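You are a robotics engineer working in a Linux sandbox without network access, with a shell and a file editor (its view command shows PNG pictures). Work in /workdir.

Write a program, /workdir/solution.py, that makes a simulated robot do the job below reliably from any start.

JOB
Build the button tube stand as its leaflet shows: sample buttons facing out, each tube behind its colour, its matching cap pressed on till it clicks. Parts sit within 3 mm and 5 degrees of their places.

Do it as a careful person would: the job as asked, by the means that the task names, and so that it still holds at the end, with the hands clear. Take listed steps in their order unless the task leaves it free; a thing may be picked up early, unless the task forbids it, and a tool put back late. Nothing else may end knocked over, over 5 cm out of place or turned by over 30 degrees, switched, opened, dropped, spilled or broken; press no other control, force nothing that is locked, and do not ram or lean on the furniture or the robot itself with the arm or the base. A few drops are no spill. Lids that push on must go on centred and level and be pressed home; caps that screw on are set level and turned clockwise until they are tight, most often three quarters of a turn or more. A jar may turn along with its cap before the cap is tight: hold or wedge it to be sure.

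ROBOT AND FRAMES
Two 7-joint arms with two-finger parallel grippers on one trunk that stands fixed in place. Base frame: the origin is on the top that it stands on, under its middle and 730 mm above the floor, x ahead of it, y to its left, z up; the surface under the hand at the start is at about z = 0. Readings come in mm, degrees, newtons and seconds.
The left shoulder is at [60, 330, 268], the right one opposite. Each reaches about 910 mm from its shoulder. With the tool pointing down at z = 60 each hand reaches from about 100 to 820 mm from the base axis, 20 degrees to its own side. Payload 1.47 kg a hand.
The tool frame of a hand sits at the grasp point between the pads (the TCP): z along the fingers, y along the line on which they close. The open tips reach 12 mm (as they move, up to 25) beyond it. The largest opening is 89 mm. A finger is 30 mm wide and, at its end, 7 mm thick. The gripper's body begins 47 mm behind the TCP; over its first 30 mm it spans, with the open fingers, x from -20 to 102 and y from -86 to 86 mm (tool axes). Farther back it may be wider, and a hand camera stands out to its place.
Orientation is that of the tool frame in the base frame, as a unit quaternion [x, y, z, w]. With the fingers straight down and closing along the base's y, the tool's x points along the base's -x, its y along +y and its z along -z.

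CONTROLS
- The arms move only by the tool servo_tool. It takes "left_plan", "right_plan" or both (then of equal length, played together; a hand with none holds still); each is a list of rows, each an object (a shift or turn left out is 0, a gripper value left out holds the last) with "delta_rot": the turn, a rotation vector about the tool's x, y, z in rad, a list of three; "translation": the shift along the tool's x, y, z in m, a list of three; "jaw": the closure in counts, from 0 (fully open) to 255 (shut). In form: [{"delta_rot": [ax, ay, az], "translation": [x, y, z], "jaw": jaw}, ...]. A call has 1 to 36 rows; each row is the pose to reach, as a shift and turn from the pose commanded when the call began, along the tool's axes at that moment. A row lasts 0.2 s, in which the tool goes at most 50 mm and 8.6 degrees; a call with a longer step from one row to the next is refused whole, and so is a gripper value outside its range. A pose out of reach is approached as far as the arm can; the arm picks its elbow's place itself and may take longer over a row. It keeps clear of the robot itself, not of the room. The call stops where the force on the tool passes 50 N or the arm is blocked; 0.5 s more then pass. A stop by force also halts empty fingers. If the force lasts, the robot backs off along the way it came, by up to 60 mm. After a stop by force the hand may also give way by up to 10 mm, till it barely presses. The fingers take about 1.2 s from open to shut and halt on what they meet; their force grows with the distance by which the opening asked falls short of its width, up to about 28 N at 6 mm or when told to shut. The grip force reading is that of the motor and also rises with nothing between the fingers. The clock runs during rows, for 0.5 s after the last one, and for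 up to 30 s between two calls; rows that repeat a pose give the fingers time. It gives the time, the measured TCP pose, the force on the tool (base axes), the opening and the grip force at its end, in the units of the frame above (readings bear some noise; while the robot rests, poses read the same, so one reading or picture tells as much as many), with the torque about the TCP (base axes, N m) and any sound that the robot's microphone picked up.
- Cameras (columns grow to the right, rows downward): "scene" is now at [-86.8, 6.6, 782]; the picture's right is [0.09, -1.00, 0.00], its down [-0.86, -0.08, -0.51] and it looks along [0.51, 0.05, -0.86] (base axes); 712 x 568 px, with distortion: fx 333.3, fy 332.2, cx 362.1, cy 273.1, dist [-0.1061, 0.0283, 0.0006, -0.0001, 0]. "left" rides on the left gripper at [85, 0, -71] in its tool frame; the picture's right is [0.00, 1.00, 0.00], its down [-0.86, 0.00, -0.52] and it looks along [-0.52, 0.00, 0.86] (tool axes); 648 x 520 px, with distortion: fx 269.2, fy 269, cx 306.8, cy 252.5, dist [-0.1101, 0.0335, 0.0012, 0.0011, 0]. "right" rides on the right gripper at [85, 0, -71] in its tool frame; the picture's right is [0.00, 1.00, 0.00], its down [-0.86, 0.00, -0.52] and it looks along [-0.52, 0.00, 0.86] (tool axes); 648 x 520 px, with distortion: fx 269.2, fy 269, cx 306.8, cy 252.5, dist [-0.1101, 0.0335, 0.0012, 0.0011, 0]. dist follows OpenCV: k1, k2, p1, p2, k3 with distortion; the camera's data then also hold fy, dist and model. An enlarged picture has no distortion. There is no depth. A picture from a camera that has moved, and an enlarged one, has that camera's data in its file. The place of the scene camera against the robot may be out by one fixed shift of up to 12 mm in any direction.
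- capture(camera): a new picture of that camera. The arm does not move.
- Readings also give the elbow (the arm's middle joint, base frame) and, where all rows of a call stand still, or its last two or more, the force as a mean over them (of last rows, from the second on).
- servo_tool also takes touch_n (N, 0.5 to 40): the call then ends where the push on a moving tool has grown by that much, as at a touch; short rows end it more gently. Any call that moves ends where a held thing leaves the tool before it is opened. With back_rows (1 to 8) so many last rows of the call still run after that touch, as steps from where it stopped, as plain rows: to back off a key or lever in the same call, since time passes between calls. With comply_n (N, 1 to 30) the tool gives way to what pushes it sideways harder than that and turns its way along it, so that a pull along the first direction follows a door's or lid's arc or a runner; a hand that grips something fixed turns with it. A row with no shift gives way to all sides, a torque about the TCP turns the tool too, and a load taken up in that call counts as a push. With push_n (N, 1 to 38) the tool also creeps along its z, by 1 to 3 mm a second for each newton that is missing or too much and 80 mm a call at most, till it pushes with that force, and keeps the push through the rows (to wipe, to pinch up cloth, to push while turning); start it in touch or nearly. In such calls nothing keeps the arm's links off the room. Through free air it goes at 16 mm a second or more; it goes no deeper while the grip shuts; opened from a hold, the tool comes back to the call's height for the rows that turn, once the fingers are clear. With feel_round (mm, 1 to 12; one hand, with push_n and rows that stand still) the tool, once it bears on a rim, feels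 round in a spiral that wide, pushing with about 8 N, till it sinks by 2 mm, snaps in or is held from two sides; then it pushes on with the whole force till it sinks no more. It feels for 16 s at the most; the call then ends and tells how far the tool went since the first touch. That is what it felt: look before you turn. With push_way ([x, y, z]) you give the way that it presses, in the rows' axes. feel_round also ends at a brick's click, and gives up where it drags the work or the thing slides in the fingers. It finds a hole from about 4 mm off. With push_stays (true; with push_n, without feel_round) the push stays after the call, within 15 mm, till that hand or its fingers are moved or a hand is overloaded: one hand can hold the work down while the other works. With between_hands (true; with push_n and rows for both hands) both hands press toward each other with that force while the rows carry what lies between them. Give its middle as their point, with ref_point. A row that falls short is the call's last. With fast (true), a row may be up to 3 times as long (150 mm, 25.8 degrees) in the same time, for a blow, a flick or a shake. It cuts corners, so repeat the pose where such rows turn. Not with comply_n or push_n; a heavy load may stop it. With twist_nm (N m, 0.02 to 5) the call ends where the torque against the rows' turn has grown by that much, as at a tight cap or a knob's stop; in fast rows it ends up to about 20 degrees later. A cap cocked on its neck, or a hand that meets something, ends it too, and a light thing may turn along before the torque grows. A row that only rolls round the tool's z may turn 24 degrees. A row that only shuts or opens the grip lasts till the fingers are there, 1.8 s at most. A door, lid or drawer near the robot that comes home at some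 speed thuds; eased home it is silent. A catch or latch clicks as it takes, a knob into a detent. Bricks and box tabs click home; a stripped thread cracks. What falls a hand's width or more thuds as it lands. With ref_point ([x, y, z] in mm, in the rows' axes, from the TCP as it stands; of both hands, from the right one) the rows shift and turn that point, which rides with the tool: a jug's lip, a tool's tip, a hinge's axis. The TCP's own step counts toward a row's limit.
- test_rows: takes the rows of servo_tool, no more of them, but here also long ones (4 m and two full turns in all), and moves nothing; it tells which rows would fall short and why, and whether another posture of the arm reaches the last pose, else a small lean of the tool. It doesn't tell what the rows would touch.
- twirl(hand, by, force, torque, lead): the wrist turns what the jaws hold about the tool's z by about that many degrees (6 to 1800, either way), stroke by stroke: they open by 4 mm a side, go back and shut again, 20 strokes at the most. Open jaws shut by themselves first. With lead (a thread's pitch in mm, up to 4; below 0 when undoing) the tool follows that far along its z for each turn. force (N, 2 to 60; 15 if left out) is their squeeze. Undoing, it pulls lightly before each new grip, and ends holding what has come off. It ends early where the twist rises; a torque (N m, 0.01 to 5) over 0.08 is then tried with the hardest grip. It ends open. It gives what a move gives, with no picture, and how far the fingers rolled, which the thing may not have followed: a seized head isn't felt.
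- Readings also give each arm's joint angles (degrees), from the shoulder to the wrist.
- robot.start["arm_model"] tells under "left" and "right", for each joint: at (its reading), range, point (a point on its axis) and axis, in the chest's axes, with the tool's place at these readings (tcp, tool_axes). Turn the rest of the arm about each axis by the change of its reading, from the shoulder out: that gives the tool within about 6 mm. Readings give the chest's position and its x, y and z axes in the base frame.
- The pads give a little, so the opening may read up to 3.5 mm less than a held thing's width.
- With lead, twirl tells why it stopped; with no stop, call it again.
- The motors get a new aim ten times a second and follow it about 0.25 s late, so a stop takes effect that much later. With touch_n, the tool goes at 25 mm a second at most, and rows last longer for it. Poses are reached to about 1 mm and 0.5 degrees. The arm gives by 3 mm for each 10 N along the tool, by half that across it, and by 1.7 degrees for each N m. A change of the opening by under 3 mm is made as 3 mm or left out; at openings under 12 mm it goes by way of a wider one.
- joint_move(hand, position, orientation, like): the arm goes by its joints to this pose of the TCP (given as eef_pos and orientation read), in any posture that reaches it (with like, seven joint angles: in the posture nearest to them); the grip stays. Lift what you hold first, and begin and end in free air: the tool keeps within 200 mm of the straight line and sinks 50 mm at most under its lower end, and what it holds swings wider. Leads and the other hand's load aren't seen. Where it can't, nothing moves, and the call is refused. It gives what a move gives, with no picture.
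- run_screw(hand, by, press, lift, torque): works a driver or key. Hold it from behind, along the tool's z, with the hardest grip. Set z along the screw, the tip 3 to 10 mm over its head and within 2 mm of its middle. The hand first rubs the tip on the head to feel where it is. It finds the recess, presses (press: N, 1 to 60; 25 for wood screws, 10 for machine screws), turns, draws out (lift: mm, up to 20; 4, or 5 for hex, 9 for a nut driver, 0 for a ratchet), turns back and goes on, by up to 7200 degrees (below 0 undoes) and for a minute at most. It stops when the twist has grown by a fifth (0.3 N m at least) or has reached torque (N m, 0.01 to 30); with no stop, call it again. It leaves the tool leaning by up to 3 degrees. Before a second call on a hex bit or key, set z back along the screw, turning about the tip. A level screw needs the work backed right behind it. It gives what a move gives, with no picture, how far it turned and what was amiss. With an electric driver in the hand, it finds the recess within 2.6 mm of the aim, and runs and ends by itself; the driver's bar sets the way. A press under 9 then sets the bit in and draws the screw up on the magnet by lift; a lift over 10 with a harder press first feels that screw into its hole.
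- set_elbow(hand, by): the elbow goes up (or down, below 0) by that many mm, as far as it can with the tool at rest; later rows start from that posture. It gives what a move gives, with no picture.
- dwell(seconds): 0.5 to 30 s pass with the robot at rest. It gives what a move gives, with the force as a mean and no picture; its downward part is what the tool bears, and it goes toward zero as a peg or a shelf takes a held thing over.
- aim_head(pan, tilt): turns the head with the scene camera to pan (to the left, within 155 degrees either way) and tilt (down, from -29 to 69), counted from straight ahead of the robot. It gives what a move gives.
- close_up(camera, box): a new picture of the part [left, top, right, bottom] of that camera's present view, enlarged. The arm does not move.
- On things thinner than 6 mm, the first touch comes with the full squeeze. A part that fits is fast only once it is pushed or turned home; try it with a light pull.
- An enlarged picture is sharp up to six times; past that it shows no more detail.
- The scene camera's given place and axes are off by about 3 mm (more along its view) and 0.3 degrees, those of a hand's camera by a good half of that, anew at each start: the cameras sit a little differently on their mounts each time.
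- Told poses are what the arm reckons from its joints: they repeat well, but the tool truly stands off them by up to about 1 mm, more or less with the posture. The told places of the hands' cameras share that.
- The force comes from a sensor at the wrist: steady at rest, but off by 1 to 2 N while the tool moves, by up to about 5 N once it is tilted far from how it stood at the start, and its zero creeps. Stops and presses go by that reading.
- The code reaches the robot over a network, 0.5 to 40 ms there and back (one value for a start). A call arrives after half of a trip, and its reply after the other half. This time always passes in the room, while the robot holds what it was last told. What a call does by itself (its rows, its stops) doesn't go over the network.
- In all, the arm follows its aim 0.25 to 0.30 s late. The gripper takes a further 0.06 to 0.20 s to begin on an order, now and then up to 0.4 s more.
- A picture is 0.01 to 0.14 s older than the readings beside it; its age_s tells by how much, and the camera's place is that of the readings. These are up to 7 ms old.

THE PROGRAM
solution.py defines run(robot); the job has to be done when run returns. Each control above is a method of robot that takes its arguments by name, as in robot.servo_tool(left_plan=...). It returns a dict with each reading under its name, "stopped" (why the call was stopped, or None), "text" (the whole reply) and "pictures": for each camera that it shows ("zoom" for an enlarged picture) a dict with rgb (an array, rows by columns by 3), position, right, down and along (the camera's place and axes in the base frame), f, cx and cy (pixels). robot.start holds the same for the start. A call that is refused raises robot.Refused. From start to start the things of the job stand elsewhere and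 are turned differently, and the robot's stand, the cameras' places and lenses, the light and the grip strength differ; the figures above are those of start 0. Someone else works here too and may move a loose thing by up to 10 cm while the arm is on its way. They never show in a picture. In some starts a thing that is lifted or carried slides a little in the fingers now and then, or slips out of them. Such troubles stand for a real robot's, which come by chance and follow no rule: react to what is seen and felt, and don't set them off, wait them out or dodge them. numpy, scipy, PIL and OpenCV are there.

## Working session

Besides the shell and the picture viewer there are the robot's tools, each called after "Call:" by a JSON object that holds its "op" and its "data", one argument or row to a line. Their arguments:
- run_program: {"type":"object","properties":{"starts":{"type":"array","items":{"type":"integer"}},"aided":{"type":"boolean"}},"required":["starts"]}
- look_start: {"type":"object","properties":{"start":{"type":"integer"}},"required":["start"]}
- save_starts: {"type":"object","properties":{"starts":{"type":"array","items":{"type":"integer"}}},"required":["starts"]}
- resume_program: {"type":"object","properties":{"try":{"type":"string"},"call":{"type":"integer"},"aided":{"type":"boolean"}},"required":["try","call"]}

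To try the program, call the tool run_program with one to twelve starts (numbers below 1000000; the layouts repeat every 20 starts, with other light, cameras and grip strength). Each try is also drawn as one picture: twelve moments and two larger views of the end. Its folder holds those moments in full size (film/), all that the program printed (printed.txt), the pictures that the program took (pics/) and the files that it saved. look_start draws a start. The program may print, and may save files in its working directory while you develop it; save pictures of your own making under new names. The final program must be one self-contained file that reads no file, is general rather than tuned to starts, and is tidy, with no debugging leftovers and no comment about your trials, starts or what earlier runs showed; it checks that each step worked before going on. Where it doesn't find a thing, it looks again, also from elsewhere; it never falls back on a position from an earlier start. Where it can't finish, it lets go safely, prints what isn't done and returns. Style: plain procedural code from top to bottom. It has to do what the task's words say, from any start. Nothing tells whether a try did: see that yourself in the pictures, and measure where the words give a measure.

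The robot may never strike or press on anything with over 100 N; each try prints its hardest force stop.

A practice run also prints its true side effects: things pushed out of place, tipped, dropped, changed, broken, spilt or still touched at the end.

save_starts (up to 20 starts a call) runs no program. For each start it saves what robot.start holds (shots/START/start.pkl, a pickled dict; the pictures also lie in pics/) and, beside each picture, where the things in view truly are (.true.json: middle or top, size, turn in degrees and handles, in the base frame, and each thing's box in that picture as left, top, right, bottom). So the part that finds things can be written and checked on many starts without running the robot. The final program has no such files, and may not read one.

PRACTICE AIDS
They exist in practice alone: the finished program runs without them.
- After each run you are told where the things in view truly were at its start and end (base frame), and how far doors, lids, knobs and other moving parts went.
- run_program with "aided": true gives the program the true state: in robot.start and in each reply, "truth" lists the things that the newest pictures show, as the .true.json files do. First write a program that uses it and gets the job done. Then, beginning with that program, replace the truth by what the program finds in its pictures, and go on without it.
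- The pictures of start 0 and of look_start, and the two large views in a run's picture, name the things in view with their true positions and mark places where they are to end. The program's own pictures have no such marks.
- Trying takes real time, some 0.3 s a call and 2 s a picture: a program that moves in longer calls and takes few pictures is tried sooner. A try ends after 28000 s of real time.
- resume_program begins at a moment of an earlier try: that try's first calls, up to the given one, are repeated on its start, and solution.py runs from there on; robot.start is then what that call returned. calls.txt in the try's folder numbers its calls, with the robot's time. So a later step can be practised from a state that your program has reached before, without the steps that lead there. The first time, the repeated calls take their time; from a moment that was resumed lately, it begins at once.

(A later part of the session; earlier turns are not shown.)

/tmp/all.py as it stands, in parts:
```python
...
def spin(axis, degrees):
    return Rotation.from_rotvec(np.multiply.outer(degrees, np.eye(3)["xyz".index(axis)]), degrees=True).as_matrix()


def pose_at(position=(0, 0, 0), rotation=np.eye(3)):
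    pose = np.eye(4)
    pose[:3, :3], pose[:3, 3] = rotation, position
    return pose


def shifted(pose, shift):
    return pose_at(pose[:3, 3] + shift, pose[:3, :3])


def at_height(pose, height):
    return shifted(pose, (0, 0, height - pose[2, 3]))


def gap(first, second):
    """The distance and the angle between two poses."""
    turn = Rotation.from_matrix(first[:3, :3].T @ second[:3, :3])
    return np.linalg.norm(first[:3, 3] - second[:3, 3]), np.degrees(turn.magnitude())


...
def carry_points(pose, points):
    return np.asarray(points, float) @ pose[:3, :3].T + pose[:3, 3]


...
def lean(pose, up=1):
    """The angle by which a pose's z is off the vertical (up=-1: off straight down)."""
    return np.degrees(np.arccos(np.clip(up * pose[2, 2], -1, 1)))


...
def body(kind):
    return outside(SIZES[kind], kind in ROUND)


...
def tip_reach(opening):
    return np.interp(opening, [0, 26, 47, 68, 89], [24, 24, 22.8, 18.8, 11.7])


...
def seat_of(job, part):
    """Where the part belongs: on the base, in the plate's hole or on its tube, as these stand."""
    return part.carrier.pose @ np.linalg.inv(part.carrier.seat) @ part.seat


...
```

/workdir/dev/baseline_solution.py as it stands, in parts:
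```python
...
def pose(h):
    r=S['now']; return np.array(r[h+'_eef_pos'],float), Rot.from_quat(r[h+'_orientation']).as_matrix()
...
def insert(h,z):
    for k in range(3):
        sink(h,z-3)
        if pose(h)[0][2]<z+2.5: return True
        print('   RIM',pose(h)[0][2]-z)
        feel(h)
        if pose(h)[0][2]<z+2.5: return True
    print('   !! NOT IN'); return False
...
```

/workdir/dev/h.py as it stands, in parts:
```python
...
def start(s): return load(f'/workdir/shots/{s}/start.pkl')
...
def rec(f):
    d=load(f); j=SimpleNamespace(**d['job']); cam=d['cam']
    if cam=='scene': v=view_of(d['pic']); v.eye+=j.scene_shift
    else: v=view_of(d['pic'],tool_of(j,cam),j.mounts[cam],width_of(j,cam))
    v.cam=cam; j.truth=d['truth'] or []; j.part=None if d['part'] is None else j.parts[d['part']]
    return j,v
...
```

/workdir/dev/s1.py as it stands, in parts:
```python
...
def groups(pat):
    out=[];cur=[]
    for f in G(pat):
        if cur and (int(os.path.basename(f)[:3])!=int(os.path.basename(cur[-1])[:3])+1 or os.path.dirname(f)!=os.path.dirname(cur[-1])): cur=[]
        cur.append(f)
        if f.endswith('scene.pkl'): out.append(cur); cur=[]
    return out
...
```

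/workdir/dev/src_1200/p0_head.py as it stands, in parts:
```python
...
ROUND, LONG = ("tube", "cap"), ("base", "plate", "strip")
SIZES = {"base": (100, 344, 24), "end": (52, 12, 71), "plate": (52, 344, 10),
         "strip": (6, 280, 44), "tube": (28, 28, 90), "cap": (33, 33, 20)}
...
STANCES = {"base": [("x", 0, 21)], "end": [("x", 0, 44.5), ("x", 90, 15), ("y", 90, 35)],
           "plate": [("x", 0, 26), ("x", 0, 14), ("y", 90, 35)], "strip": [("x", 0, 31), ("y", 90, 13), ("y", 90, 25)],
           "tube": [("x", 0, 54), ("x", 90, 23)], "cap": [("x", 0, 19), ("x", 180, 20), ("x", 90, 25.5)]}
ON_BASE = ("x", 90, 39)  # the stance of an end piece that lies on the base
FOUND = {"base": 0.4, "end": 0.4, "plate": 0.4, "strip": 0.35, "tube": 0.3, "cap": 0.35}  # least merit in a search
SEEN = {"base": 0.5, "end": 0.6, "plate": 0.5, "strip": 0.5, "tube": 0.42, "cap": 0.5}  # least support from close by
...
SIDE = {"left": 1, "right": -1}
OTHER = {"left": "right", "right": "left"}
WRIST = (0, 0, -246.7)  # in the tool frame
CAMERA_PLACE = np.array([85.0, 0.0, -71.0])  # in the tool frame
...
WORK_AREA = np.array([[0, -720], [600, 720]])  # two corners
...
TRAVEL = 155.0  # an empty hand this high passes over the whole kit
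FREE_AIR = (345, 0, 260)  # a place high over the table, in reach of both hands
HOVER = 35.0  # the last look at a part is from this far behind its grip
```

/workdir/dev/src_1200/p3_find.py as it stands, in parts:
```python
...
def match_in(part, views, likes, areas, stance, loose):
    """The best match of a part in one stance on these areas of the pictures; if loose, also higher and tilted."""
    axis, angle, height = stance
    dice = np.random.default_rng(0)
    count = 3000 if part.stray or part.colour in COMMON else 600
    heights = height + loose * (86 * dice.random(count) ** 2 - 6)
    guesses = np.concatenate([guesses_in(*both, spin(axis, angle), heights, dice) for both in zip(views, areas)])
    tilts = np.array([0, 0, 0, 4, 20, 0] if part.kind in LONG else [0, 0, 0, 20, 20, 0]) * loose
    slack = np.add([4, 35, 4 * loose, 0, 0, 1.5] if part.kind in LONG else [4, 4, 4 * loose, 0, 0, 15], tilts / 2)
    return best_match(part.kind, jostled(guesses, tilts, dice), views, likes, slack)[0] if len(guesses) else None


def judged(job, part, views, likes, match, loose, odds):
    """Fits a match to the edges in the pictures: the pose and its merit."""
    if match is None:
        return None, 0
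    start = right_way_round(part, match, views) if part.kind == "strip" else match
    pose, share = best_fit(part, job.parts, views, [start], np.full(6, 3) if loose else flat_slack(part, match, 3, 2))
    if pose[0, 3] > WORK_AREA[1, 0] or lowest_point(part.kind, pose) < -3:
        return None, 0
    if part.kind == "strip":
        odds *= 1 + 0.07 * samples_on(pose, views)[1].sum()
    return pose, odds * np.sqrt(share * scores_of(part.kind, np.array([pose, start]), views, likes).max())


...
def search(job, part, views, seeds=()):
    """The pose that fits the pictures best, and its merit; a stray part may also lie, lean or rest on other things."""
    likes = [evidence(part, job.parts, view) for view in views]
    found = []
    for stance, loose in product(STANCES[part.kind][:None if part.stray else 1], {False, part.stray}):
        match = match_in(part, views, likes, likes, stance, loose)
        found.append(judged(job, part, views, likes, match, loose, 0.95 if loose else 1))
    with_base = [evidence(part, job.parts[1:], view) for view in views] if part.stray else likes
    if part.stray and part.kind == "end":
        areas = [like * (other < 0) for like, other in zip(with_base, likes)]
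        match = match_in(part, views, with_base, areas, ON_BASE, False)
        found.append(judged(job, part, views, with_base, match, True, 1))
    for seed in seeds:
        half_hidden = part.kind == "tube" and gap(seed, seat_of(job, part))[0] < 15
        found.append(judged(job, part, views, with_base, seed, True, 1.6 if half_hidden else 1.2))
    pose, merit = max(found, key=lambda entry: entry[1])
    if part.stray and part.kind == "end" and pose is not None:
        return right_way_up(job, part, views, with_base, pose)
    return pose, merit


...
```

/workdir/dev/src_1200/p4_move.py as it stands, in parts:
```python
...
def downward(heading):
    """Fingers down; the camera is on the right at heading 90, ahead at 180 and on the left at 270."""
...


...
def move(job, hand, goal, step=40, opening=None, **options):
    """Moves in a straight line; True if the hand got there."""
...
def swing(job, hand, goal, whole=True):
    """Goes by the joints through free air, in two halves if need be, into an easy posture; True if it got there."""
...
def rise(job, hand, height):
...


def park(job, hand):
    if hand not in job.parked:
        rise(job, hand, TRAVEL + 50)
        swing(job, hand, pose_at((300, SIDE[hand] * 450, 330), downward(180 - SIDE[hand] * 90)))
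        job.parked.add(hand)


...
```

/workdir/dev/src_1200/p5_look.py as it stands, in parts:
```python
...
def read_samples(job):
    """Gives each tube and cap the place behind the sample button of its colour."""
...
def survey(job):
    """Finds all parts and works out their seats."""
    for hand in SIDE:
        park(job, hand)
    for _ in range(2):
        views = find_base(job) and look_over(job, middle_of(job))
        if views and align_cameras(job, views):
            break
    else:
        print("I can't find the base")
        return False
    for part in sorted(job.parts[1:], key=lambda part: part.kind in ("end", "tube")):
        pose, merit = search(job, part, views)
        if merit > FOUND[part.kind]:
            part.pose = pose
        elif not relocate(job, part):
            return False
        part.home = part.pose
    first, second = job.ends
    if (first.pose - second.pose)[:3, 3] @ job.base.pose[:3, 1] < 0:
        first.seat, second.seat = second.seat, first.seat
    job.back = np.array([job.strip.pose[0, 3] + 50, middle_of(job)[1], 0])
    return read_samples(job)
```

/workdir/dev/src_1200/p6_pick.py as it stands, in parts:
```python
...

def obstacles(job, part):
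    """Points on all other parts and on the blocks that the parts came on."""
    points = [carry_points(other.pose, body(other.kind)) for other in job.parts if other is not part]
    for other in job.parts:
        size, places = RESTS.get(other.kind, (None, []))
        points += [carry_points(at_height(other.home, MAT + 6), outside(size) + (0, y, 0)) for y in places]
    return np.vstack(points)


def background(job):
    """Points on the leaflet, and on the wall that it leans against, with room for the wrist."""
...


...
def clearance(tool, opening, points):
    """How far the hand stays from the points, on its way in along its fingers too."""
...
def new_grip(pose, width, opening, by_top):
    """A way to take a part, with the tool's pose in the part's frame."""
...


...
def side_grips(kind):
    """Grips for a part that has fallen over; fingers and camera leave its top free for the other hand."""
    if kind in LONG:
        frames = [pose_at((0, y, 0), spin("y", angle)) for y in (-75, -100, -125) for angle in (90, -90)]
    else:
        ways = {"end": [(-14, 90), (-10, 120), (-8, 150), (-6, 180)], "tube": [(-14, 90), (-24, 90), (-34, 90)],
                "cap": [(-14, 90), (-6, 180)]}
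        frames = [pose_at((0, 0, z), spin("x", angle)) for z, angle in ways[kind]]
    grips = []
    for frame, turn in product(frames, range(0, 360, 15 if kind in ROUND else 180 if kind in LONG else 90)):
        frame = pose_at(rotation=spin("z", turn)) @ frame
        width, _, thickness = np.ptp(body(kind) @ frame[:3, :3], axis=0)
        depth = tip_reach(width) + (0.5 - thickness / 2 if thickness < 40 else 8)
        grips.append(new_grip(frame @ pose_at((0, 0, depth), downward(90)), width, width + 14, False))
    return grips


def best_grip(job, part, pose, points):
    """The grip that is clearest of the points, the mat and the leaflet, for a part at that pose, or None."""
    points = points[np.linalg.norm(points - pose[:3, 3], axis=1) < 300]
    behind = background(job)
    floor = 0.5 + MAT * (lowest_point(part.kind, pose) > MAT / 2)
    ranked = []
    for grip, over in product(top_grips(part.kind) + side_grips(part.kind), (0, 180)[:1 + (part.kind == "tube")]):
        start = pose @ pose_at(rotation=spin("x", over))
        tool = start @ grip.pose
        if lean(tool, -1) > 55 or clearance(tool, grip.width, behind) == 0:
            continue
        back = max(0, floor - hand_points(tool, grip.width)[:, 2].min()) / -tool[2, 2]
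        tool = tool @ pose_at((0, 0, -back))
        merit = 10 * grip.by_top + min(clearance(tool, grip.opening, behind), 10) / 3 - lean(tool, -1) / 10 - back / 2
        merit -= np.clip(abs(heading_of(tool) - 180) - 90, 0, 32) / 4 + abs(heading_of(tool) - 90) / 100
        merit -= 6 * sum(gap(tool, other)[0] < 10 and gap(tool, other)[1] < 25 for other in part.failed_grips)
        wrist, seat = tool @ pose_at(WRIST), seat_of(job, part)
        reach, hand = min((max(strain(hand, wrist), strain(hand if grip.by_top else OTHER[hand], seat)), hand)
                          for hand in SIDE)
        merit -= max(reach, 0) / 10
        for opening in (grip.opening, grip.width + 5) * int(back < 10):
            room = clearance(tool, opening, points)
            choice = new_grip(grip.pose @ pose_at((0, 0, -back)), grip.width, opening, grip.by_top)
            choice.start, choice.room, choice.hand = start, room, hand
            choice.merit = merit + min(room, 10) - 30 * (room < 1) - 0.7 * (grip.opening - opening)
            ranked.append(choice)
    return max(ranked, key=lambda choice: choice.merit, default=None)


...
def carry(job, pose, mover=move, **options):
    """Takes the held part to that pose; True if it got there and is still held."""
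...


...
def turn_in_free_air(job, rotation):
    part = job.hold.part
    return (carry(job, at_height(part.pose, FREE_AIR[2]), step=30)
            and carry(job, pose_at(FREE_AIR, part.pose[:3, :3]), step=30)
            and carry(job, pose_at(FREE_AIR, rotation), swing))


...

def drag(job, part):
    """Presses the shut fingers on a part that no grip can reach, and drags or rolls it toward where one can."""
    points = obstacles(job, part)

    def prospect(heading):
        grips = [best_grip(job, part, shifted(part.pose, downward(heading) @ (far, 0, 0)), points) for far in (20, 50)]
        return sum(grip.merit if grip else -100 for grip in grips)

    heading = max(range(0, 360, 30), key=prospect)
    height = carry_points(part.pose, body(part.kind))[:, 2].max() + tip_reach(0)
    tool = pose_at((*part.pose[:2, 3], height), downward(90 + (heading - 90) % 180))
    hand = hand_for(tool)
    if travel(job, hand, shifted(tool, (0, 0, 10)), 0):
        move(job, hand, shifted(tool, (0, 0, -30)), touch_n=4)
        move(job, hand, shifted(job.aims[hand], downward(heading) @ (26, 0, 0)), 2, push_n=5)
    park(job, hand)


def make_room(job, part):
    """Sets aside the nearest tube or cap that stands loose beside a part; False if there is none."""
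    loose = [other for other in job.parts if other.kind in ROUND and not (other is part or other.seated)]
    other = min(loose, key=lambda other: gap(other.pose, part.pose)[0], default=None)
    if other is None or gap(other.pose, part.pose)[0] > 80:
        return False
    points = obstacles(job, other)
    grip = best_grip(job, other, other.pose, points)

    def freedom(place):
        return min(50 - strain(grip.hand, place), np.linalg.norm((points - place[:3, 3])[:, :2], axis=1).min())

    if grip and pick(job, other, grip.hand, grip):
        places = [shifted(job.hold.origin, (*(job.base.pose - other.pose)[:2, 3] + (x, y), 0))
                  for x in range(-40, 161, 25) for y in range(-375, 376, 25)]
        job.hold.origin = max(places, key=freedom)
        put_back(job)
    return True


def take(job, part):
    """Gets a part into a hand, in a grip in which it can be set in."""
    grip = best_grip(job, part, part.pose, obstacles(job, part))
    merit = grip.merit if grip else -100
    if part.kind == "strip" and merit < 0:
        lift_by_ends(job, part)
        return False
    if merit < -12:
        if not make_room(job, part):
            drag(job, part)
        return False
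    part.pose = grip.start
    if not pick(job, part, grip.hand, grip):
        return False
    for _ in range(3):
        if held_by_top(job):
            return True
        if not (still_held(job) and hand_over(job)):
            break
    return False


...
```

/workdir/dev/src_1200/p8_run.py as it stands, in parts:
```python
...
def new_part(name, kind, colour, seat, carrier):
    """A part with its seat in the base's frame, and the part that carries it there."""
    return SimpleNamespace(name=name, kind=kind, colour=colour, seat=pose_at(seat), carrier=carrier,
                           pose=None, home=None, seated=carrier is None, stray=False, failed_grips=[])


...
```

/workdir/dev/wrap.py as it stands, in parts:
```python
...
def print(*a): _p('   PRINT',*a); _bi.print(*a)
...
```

```bash
cd /workdir && python - <<'E'
import re
def sub(f,a,b):
    s=open(f).read(); assert s.count(a)==1,(f,a,s.count(a)); open(f,'w').write(s.replace(a,b))
H,F,M,L,P,R=['src/'+n for n in('p0_head.py','p3_find.py','p4_move.py','p5_look.py','p6_pick.py','p8_run.py')]
sub(H,'''ON_BASE = ("x", 90, 39)  # the stance of an end piece that lies on the base
''','')
sub(H,'''FREE_AIR = (345, 0, 260)''','''OPEN_X, OPEN_Z = 290, 205  # this far out and this high, an arm has room to swing
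FREE_AIR = (345, 0, 260)''')
sub(H,'''HOVER = 35.0  # the last look at a part is from this far behind its grip
''','''HOVER = 35.0  # the last look at a part is from this far behind its grip
POOR_GRIP = -12  # a grip of less merit than this isn't tried
''')
sub(F,'''    tilts = np.array([0, 0, 0, 4, 20, 0] if''','''    guesses = guesses[guesses[:, 0, 3] < part.farthest]
    tilts = np.array([0, 0, 0, 4, 20, 0] if''')
sub(F,'if pose[0, 3] > WORK_AREA[1, 0] or lowest','if pose[0, 3] > part.farthest or lowest')
sub(F,'''        match = match_in(part, views, with_base, areas, ON_BASE, False)
        found.append(judged(job, part, views, with_base, match, True, 1))
''','''        for axis, angle, height in STANCES["end"]:
            match = match_in(part, views, with_base, areas, (axis, angle, height + SIZES["base"][2]), False)
            found.append(judged(job, part, views, with_base, match, True, 1))
''')
sub(R,'''                           pose=None, home=None, seated=carrier is None, stray=False, failed_grips=[])''',
'''                           pose=None, home=None, seated=carrier is None, stray=False, failed_grips=[],
                           farthest=WORK_AREA[1, 0])''')
sub(L,'''    return read_samples(job)''','''    for part in (job.base, *job.ends, job.plate):
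        part.farthest = job.back[0] - 28  # the bare table in front of the leaflet looks like these parts
    return read_samples(job)''')
s=open(M).read()
i=s.index('def park(job, hand):'); 
s=s[:i]+'''def in_the_open(tool):
    """The nearest pose from which the arm can swing."""
    nearest = min(tool[0, 3], carry_points(tool, WRIST)[0])
    return shifted(tool, np.maximum(0, (OPEN_X - nearest, 0, OPEN_Z - tool[2, 3])))


def swing_over(job, hand, goal):
    """Takes an empty hand up into the open and swings it to the goal; True if it got there."""
    if in_the_open(job.aims[hand])[0, 3] > job.aims[hand][0, 3]:
        rise(job, hand, TRAVEL)
    if gap(job.aims[hand], in_the_open(job.aims[hand]))[0] > 5:
        move(job, hand, in_the_open(job.aims[hand]), 25)
    return swing(job, hand, in_the_open(goal))


def park(job, hand):
    """Takes a hand out to its own side; True if it is there."""
    aside = pose_at((300, SIDE[hand] * 450, 330), downward(180 - SIDE[hand] * 90))
    if hand not in job.parked and swing_over(job, hand, aside):
        job.parked.add(hand)
    return hand in job.parked


def travel(job, hand, goal, opening=None):
    """Takes an empty hand over the kit and down to the goal; True if it got there."""
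    far = hand in job.parked or gap(job.aims[hand], goal)[1] > 100
    if not park(job, OTHER[hand]) or far and not swing_over(job, hand, goal):
        return False
    rise(job, hand, TRAVEL)
    arrived = move(job, hand, at_height(goal, max(goal[2, 3], TRAVEL)), opening=opening)
    return arrived and (goal[2, 3] >= TRAVEL or move(job, hand, goal, touch_n=6))


def strain(hand, pose):
    """How far a place lies beyond the ring that a hand reaches with ease, or too near the other hand."""
    span = np.hypot(pose[0, 3] - 60, pose[1, 3] - SIDE[hand] * 330)
    return max(215 - span, span - 640, 3 * (-SIDE[hand] * pose[1, 3] - 270))


def overreach(hand, tool):
    """By how much the arm would have to fold up or stretch too far for a pose, or run into the other shoulder."""
    points = carry_points(tool, [WRIST, (0, 0, 0), CAMERA_PLACE])
    x, y, z = points[0] - (60, SIDE[hand] * 330, 268)
    span = np.hypot(np.hypot(x, y) - 76, z)
    room = np.linalg.norm(points[:, :2] - (50, -SIDE[hand] * 300), axis=1) - (170, 170, 125)
    return max(0, 150 - span, span - 640, 160 - np.hypot(x, y), -room.min())


def hand_for(pose):
    return min(SIDE, key=lambda hand: strain(hand, pose))
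'''
open(M,'w').write(s)
sub(P,'''def obstacles(job, part):
    """Points on all other parts and on the blocks that the parts came on."""
    points = [carry_points(other.pose, body(other.kind)) for other in job.parts if other is not part]
''','''def obstacles(job, *but):
    """Points on all parts but these, and on the blocks that the parts came on."""
    points = [carry_points(other.pose, body(other.kind)) for other in job.parts if id(other) not in map(id, but)]
''')
sub(P,'''        ways = {"end": [(-14, 90), (-10, 120), (-8, 150), (-6, 180)], "tube": [(-14, 90), (-24, 90), (-34, 90)],
                "cap": [(-14, 90), (-6, 180)]}
''','''        ways = {"end": [(-14, 90), (-10, 120), (-8, 150), (-6, 180)], "cap": [(-14, 90), (-6, 180)],
                "tube": [(-14, 90), (-24, 90), (-34, 90), (-20, 120)]}
''')
sub(P,'''        frame = pose_at(rotation=spin("z", turn)) @ frame
        width, _, thickness = np.ptp(body(kind) @ frame[:3, :3], axis=0)
        depth = tip_reach(width) + (0.5 - thickness / 2 if thickness < 40 else 8)
        grips.append(new_grip(frame @ pose_at((0, 0, depth), downward(90)), width, width + 14, False))
''','''        turned = pose_at(rotation=spin("z", turn)) @ frame
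        width = np.ptp(body(kind) @ turned[:3, 0])
        thickness = 1 / np.abs((frame if kind in ROUND else turned)[:3, 2] / SIZES[kind]).max()
        depth = tip_reach(width) + (0.5 - thickness / 2 if thickness < 40 else 8)
        grips.append(new_grip(turned @ pose_at((0, 0, depth), downward(90)), width, width + 14, False))
''')
sub(P,'''def best_grip(job, part, pose, points):''','''def reach_cost(hand, tool):
    beyond = overreach(hand, tool)
    return 40 * (beyond > 0) + beyond


def best_grip(job, part, pose, points):''')
sub(P,'''        reach, hand = min((max(strain(hand, wrist), strain(hand if grip.by_top else OTHER[hand], seat)), hand)
                          for hand in SIDE)
        merit -= max(reach, 0) / 10
''','''        efforts = {hand: max(strain(hand, wrist), strain(hand if grip.by_top else OTHER[hand], seat)) for hand in SIDE}
        hand = min(SIDE, key=lambda hand: (reach_cost(hand, tool), efforts[hand]))
        merit -= reach_cost(hand, tool) + max(efforts[hand], 0) / 10
''')
sub(P,'''    return (carry(job, at_height(part.pose, FREE_AIR[2]), step=30)
''','''    return (carry(job, at_height(part.pose, max(part.pose[2, 3], TRAVEL + 25)), step=30)
''')
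s=open(P).read()
i=s.index('def drag(job, part):'); k=s.index('    points = obstacles(job, other)')
s=s[:i]+'''def grip_merit(job, part, pose, points):
    grip = best_grip(job, part, pose, points)
    return grip.merit if grip else -100


def drag(job, part):
    """Presses the shut fingers on a part that no grip can reach, and drags or rolls it toward where one can."""
    points = obstacles(job, part)

    def prospect(heading):
        poses = [shifted(part.pose, downward(heading) @ (far, 0, 0)) for far in (20, 50)]
        inside = [(np.abs((points - pose[:3, 3]) @ pose[:3, :3]) * 2 < SIZES[part.kind]).all(1) for pose in poses]
        return sum(grip_merit(job, part, pose, points) for pose in poses) - 10 * np.sum(inside)

    def cost(hand, tool):
        room = min(clearance(pose, 0, np.vstack([points, background(job)])) for pose in (tool, shifted(tool, way)))
        return reach_cost(hand, tool) + 40 * (room < 1) + lean(tool, -1) / 10 + strain(hand, tool) / 1000

    heading = max(range(0, 360, 30), key=prospect)
    way = downward(heading) @ (26 if part.kind in ROUND else 45, 0, 0)
    top = (*part.pose[:2, 3], carry_points(part.pose, body(part.kind))[:, 2].max())
    turns = [spin("z", toward) @ spin("y", tilt) @ spin("z", -toward) @ downward(90 + (heading - 90) % 180)
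             for tilt in (0, 20, 35) for toward in range(0, 360, 45)]
    tools = [pose_at(top, turn) @ pose_at((0, 0, -tip_reach(0))) for turn in turns]
    hand, tool = min(product(SIDE, tools), key=lambda choice: cost(*choice))
    if cost(hand, tool) < 30 and travel(job, hand, shifted(tool, (0, 0, 15)), 0):
        move(job, hand, shifted(tool, (0, 0, -30)), touch_n=4)
        move(job, hand, shifted(job.aims[hand], way), 2, push_n=5, push_way=list(-tool[2, :3]))
    park(job, hand)


def make_room(job, part):
    """Sets aside the nearest tube or cap that stands loose beside a part; False if that wouldn't help."""
    loose = [other for other in job.parts if other.kind in ROUND and not (other is part or other.seated)]
    near = [other for other in loose if gap(other.pose, part.pose)[0] < 80]
    if not near or grip_merit(job, part, part.pose, obstacles(job, part, *near)) < POOR_GRIP:
        return False
    other = min(near, key=lambda other: gap(other.pose, part.pose)[0])
'''+s[k:]
open(P,'w').write(s)
sub(P,'if merit < -12:','if merit < POOR_GRIP:')
E
grep -n "hand_for\|TRAVEL + 50\|ON_BASE" src/*.py; awk 'length>120{print FILENAME": "FNR}' src/*.py; tail -c 200 src/p4_move.py | cat -A | tail -5; head -3 src/p5_look.py | cat -A; ./mk.sh final
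```

```text
src/p4_move.py:174:def hand_for(pose):
src/p5_look.py:13:    hand = hand or hand_for(tool)
src/p5_look.py:38:    hand = hand_for(pose_at(place))
src/p6_pick.py:257:        ready = ready and swing(job, hand, at_height(tool, TRAVEL + 50))
src/p7_place.py:98:        hand = hand_for(above)
    return max(0, 150 - span, span - 640, 160 - np.hypot(x, y), -room.min())$
$
$
def hand_for(pose):$
    return min(SIDE, key=lambda hand: strain(hand, pose))$
$
$
# ---------------------------------------------------------------- looking round$
```

```bash
cd /workdir && cat > dev/t50.py <<'E'
import sys; sys.path.insert(0,'/workdir/dev')
from h import *
old={}; exec(''.join(open(f).read() for f in sorted(glob.glob('/workdir/dev/src_1200/p*.py'))),old)
def one(d):
    f=sorted(glob.glob(d+'/*_pick_*.pkl'))[0]
    j,v=rec(f); out=[]
    for p in j.parts[1:]:
        a=old['best_grip'](j,p,p.pose,old['obstacles'](j,p)); b=best_grip(j,p,p.pose,obstacles(j,p))
        t=p.pose@b.pose
        if a.hand!=b.hand or gap(a.pose,b.pose)[1]>1 or abs(a.merit-b.merit)>.01 or b.merit<5: out.append(f"{p.name} {p.pose[:3,3].round()} {a.hand}->{b.hand} {a.merit:.1f}->{b.merit:.1f}")
        p.pose,p.seated=seat_of(j,p),True
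    return d[-7:],j.base.pose[:3,3].round(),out
if __name__=='__main__':
    from multiprocessing import Pool
    with Pool(2) as P:
        for r in P.imap(one,sorted(glob.glob('/workdir/runs/036_start*'))): print(r,flush=True)
E
time python dev/t50.py
```

```text
('start43', array([241.,   1.,  21.]), [])
('start44', array([239.,   2.,  21.]), [])
('start45', array([291.,  50.,  21.]), ['end piece [270. 295.  44.] left->right 22.3->14.8'])
('start46', array([ 291., -198.,   21.]), [])
('start47', array([ 290., -150.,   21.]), [])
('start48', array([241.,   1.,  21.]), [])
('start49', array([240.,  -0.,  21.]), [])
('start50', array([ 291., -100.,   21.]), ['end piece [ 271. -344.   45.] right->left 22.1->0.3'])
('start51', array([ 290., -199.,   21.]), [])
('start52', array([ 291., -200.,   21.]), [])
('start53', array([238.,   1.,  21.]), [])
('start54', array([241.,  -0.,  21.]), [])
real	0m24.309s
user	0m47.681s
sys	0m0.158s
```

```bash
cd /workdir && cat > dev/t51.py <<'E'
import sys; sys.path.insert(0,'/workdir/dev')
from h import *
from s1 import groups
def one(d):
    out=[];seen=set()
    for g in groups(d+'/*end_piece_relocate*')[1:]:
        j,v=rec(g[0]); p=j.part; k=tuple((p.pose[:3,3]/8).round())
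        if k in seen or lean(p.pose)<20 or p.pose[0,3]>440: continue
        seen.add(k); p.failed_grips=[]
        b=best_grip(j,p,p.pose,obstacles(j,p))
        if b is None: out.append(f"{d} {p.pose[:3,3].round()} none"); continue
        t=b.start@b.pose
        out.append(f"{d} {p.pose[:3,3].round()} tilt {lean(p.pose):.0f} {b.hand} top {b.by_top} w {b.width:.0f} merit {b.merit:.1f} room {b.room:.1f} lean {lean(t,-1):.0f} over {overreach(b.hand,t):.0f} wrist {carry_points(t,WRIST).round()}")
    return out
if __name__=='__main__':
    from multiprocessing import Pool
    with Pool(2) as P:
        for r in P.imap(one,[f'040_start{k}' for k in range(55,65)]): print('\n'.join(r),flush=True)
E
time python dev/t51.py
```

```text
040_start59 [ 230. -192.   30.] tilt 66 left top False w 52 merit -10.1 room 4.1 lean 24 over 0 wrist [ 225. -312.  264.]
040_start59 [219. 194.  28.] tilt 67 right top False w 52 merit -92.5 room 0.0 lean 23 over 9 wrist [210. 309. 265.]
040_start59 [194. 191.  29.] tilt 63 right top False w 52 merit -77.5 room 6.6 lean 27 over 26 wrist [191. 324. 256.]
040_start59 [176. 190.  15.] tilt 90 right top False w 52 merit -41.8 room 9.4 lean 1 over 12 wrist [177. 202. 278.]
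040_start60 [220. 199.  34.] tilt 79 right top False w 52 merit -72.2 room 0.0 lean 11 over 1 wrist [215. 264. 290.]
040_start60 [194. 198.  35.] tilt 79 right top False w 52 merit -59.9 room 5.1 lean 11 over 24 wrist [191. 262. 290.]
040_start60 [171. 199.  21.] tilt 94 right top False w 52 merit -82.3 room 5.1 lean 14 over 47 wrist [111. 193. 279.]
040_start60 [ 220. -124.   39.] tilt 90 left top False w 52 merit 3.9 room 2.4 lean 1 over 0 wrist [ 214. -138.  302.]
040_start61 [ 197. -152.  115.] tilt 100 left top False w 52 merit 10.7 room 82.5 lean 21 over 0 wrist [ 249. -241.  361.]
040_start61 [166. 272.   6.] tilt 90 left top False w 52 merit -78.2 room 16.4 lean 30 over 39 wrist [228. 403. 241.]
040_start62 [ 200. -193.   29.] tilt 65 left top False w 52 merit -7.4 room 5.4 lean 25 over 0 wrist [ 220. -315.  262.]
040_start62 [ 180. -191.   14.] tilt 91 left top False w 52 merit -39.8 room 9.6 lean 1 over 12 wrist [ 174. -202.  279.]
040_start63 [ 277. -208.   38.] tilt 81 left top False w 12 merit 1.8 room 15.8 lean 9 over 0 wrist [ 221. -208.  311.]
040_start64 [ 218. -214.   24.] tilt 104 left top False w 52 merit 5.6 room 3.7 lean 14 over 0 wrist [ 215. -164.  283.]
real	0m3.223s
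user	0m5.667s
sys	0m0.191s
```

```bash
cd /workdir && for s in 45 50; do awk '/^== end piece/{n++} n>=1 && n<=2' runs/036_start$s/log.txt | grep -E "^  [0-9]+ [lr]" | awk '{print}' | cut -c1-170 | sed -n '1,45p' | grep -E "touch_n': 6" ; done; grep -h "blocked" runs/040_start*/log.txt | cut -c1-230 | head
```

```text
  20 l 57.1 servo at [ 271.3 -194.9  110.3] hd 179.4 ln 0.1 F [-0.2, 0.2, 0.0] w 40.1 J [ 66  26   2 103  -1  52  68] {'touch_n': 6}  
  23 l 60.0 servo at [ 270.5 -194.7   75.9] hd 179.9 ln 0.1 F [-0.3, 0.1, 0.1] w 40.1 J [ 66  29   2 104  -1  47  69] {'touch_n': 6}  
  35 l 75.7 servo at [270.8 295.7 111.1] hd 180.0 ln 0.2 F [-0.4, 0.0, 0.0] w 40.1 J [ 29 -51 -25 174 -23  56  26] {'touch_n': 6}  
  38 l 78.7 servo at [270.1 295.5  75. ] hd 180.5 ln 0.1 F [-0.3, 0.4, 0.0] w 40.1 J [ 29 -43 -28 178 -27  45  28] {'touch_n': 6}  
  51 l 97.7 servo at [406.2  50.3  73.9] hd 89.8 ln 0.4 F [0.0, 0.2, 0.1] w 68.3 J [ 65  11 -26 133   8  38 -57] {'touch_n': 6}  
  54 l 100.6 servo at [404.7  50.9  38.8] hd 90.2 ln 0.1 F [-0.1, 0.4, 0.2] w 68.3 J [ 64  16 -24 134  12  32 -60] {'touch_n': 6}  
  66 l 116.5 servo at [488.2  50.7  90.2] hd 89.5 ln 0.0 F [0.0, 0.3, 0.1] w 29.9 J [ 60  20 -28 118  14  45 -67] {'touch_n': 6}  
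  69 l 119.3 servo at [487.4  51.1  56.4] hd 90.0 ln 0.2 F [-0.3, 0.2, 0.1] w 29.9 J [ 58  24 -26 118  16  40 -68] {'touch_n': 6}  
  20 r 60.4 servo at [270.9 144.9 110.1] hd 180.6 ln 0.3 F [-0.1, 0.2, 0.2] w 40.6 J [ 62  18   4 115  -2  48  67] {'touch_n': 6}  
  23 r 63.3 servo at [270.1 145.6  75.2] hd 180.1 ln 0.3 F [0.0, 0.3, 0.5] w 40.6 J [ 65  21   2 116  -1  42  66] {'touch_n': 6}  
  35 r 79.0 servo at [ 272.2 -343.6  110.6] hd 180.3 ln 0.2 F [-0.2, 0.4, 0.5] w 40.0 J [ 22 -54 -32 174 -30  59  18] {'touch_n': 6}  
  38 r 82.0 servo at [ 270.7 -344.8   75.5] hd 180.3 ln 0.2 F [-0.5, 0.2, 0.5] w 40.0 J [ 21 -46 -36 177 -34  48  18] {'touch_n': 6}  
  51 r 100.5 servo at [406.3 -99.6  73.4] hd 90.2 ln 0.3 F [-0.4, 0.2, 0.5] w 67.5 J [ 32   5   1 139   0  36 123] {'touch_n': 6}  
  54 r 103.5 servo at [405.5 -99.2  38.6] hd 89.7 ln 0.3 F [-0.3, 0.0, 0.2] w 67.5 J [ 32  10   1 140  -1  29 125] {'touch_n': 6}  
  66 r 119.9 servo at [ 489.6 -100.1   91.1] hd 90.2 ln 0.1 F [-0.8, -0.1, 0.3] w 30.4 J [ 30  14  -2 124   1  42 118] {'touch_n': 6}  
  69 r 122.8 servo at [488.7 -98.9  56.4] hd 89.7 ln 0.3 F [-0.4, 0.0, 0.1] w 30.4 J [ 30  18  -2 125   1  37 118] {'touch_n': 6}  
  72 r 200.0 joint at [ 234.9 -230.7  213.7] hd 83.5 ln 23.0 F [-0.1, -0.6, -0.2] w 65.9 J [ 64 -96 -44 168 -33  86 153]  stopped (right hand): the arm was blocked (forearm on something outsid 
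  74 r 202.4 joint at [ 236.9 -231.8  216.5] hd 85.7 ln 23.3 F [0.2, 0.0, -0.1] w 65.9 J [ 62 -95 -43 167 -32  85 149]  stopped (right hand): the arm was blocked; the commanded pose is now t 
  250 r 672.7 joint at [ 418.9 -267.2  381.3] hd 301.0 ln 10.2 F [-0.1, 0.2, -0.2] w 88.1 J [   9  -19    6  111   -8   91 -107]  stopped (right hand): the arm was blocked (forearm on something outsid 
  252 r 673.9 joint at [ 420.  -265.2  381.7] hd 298.9 ln 9.8 F [-0.2, -0.3, 0.0] w 88.1 J [   9  -19    6  111   -7   91 -105]  stopped (right hand): the arm was blocked (forearm on something outsid 
  73 r 193.4 servo at [ 210.5 -213.5  159.4] hd 102.8 ln 25.1 F [-1.0, -2.1, -2.7] w 88.1 J [  62 -103  -58  175  -42   87  136]  stopped in row 3 (right hand): the arm was blocked (upper arm on somet 
  135 r 364.9 servo at [ 221.3 -238.6  155.4] hd 90.4 ln 16.1 F [0.0, 0.2, -0.1] w 88.5 J [  67 -106  -54  174  -48   95  153]  stopped in row 2 (right hand): the arm was blocked (upper arm on somet 
  137 r 367.2 servo at [ 221.3 -239.1  175.8] hd 90.1 ln 15.9 F [0.4, -0.2, -2.5] w 88.5 J [  68 -102  -47  171  -42   94  153]  stopped in row 2 (right hand): the arm was blocked (forearm on somethi 
```

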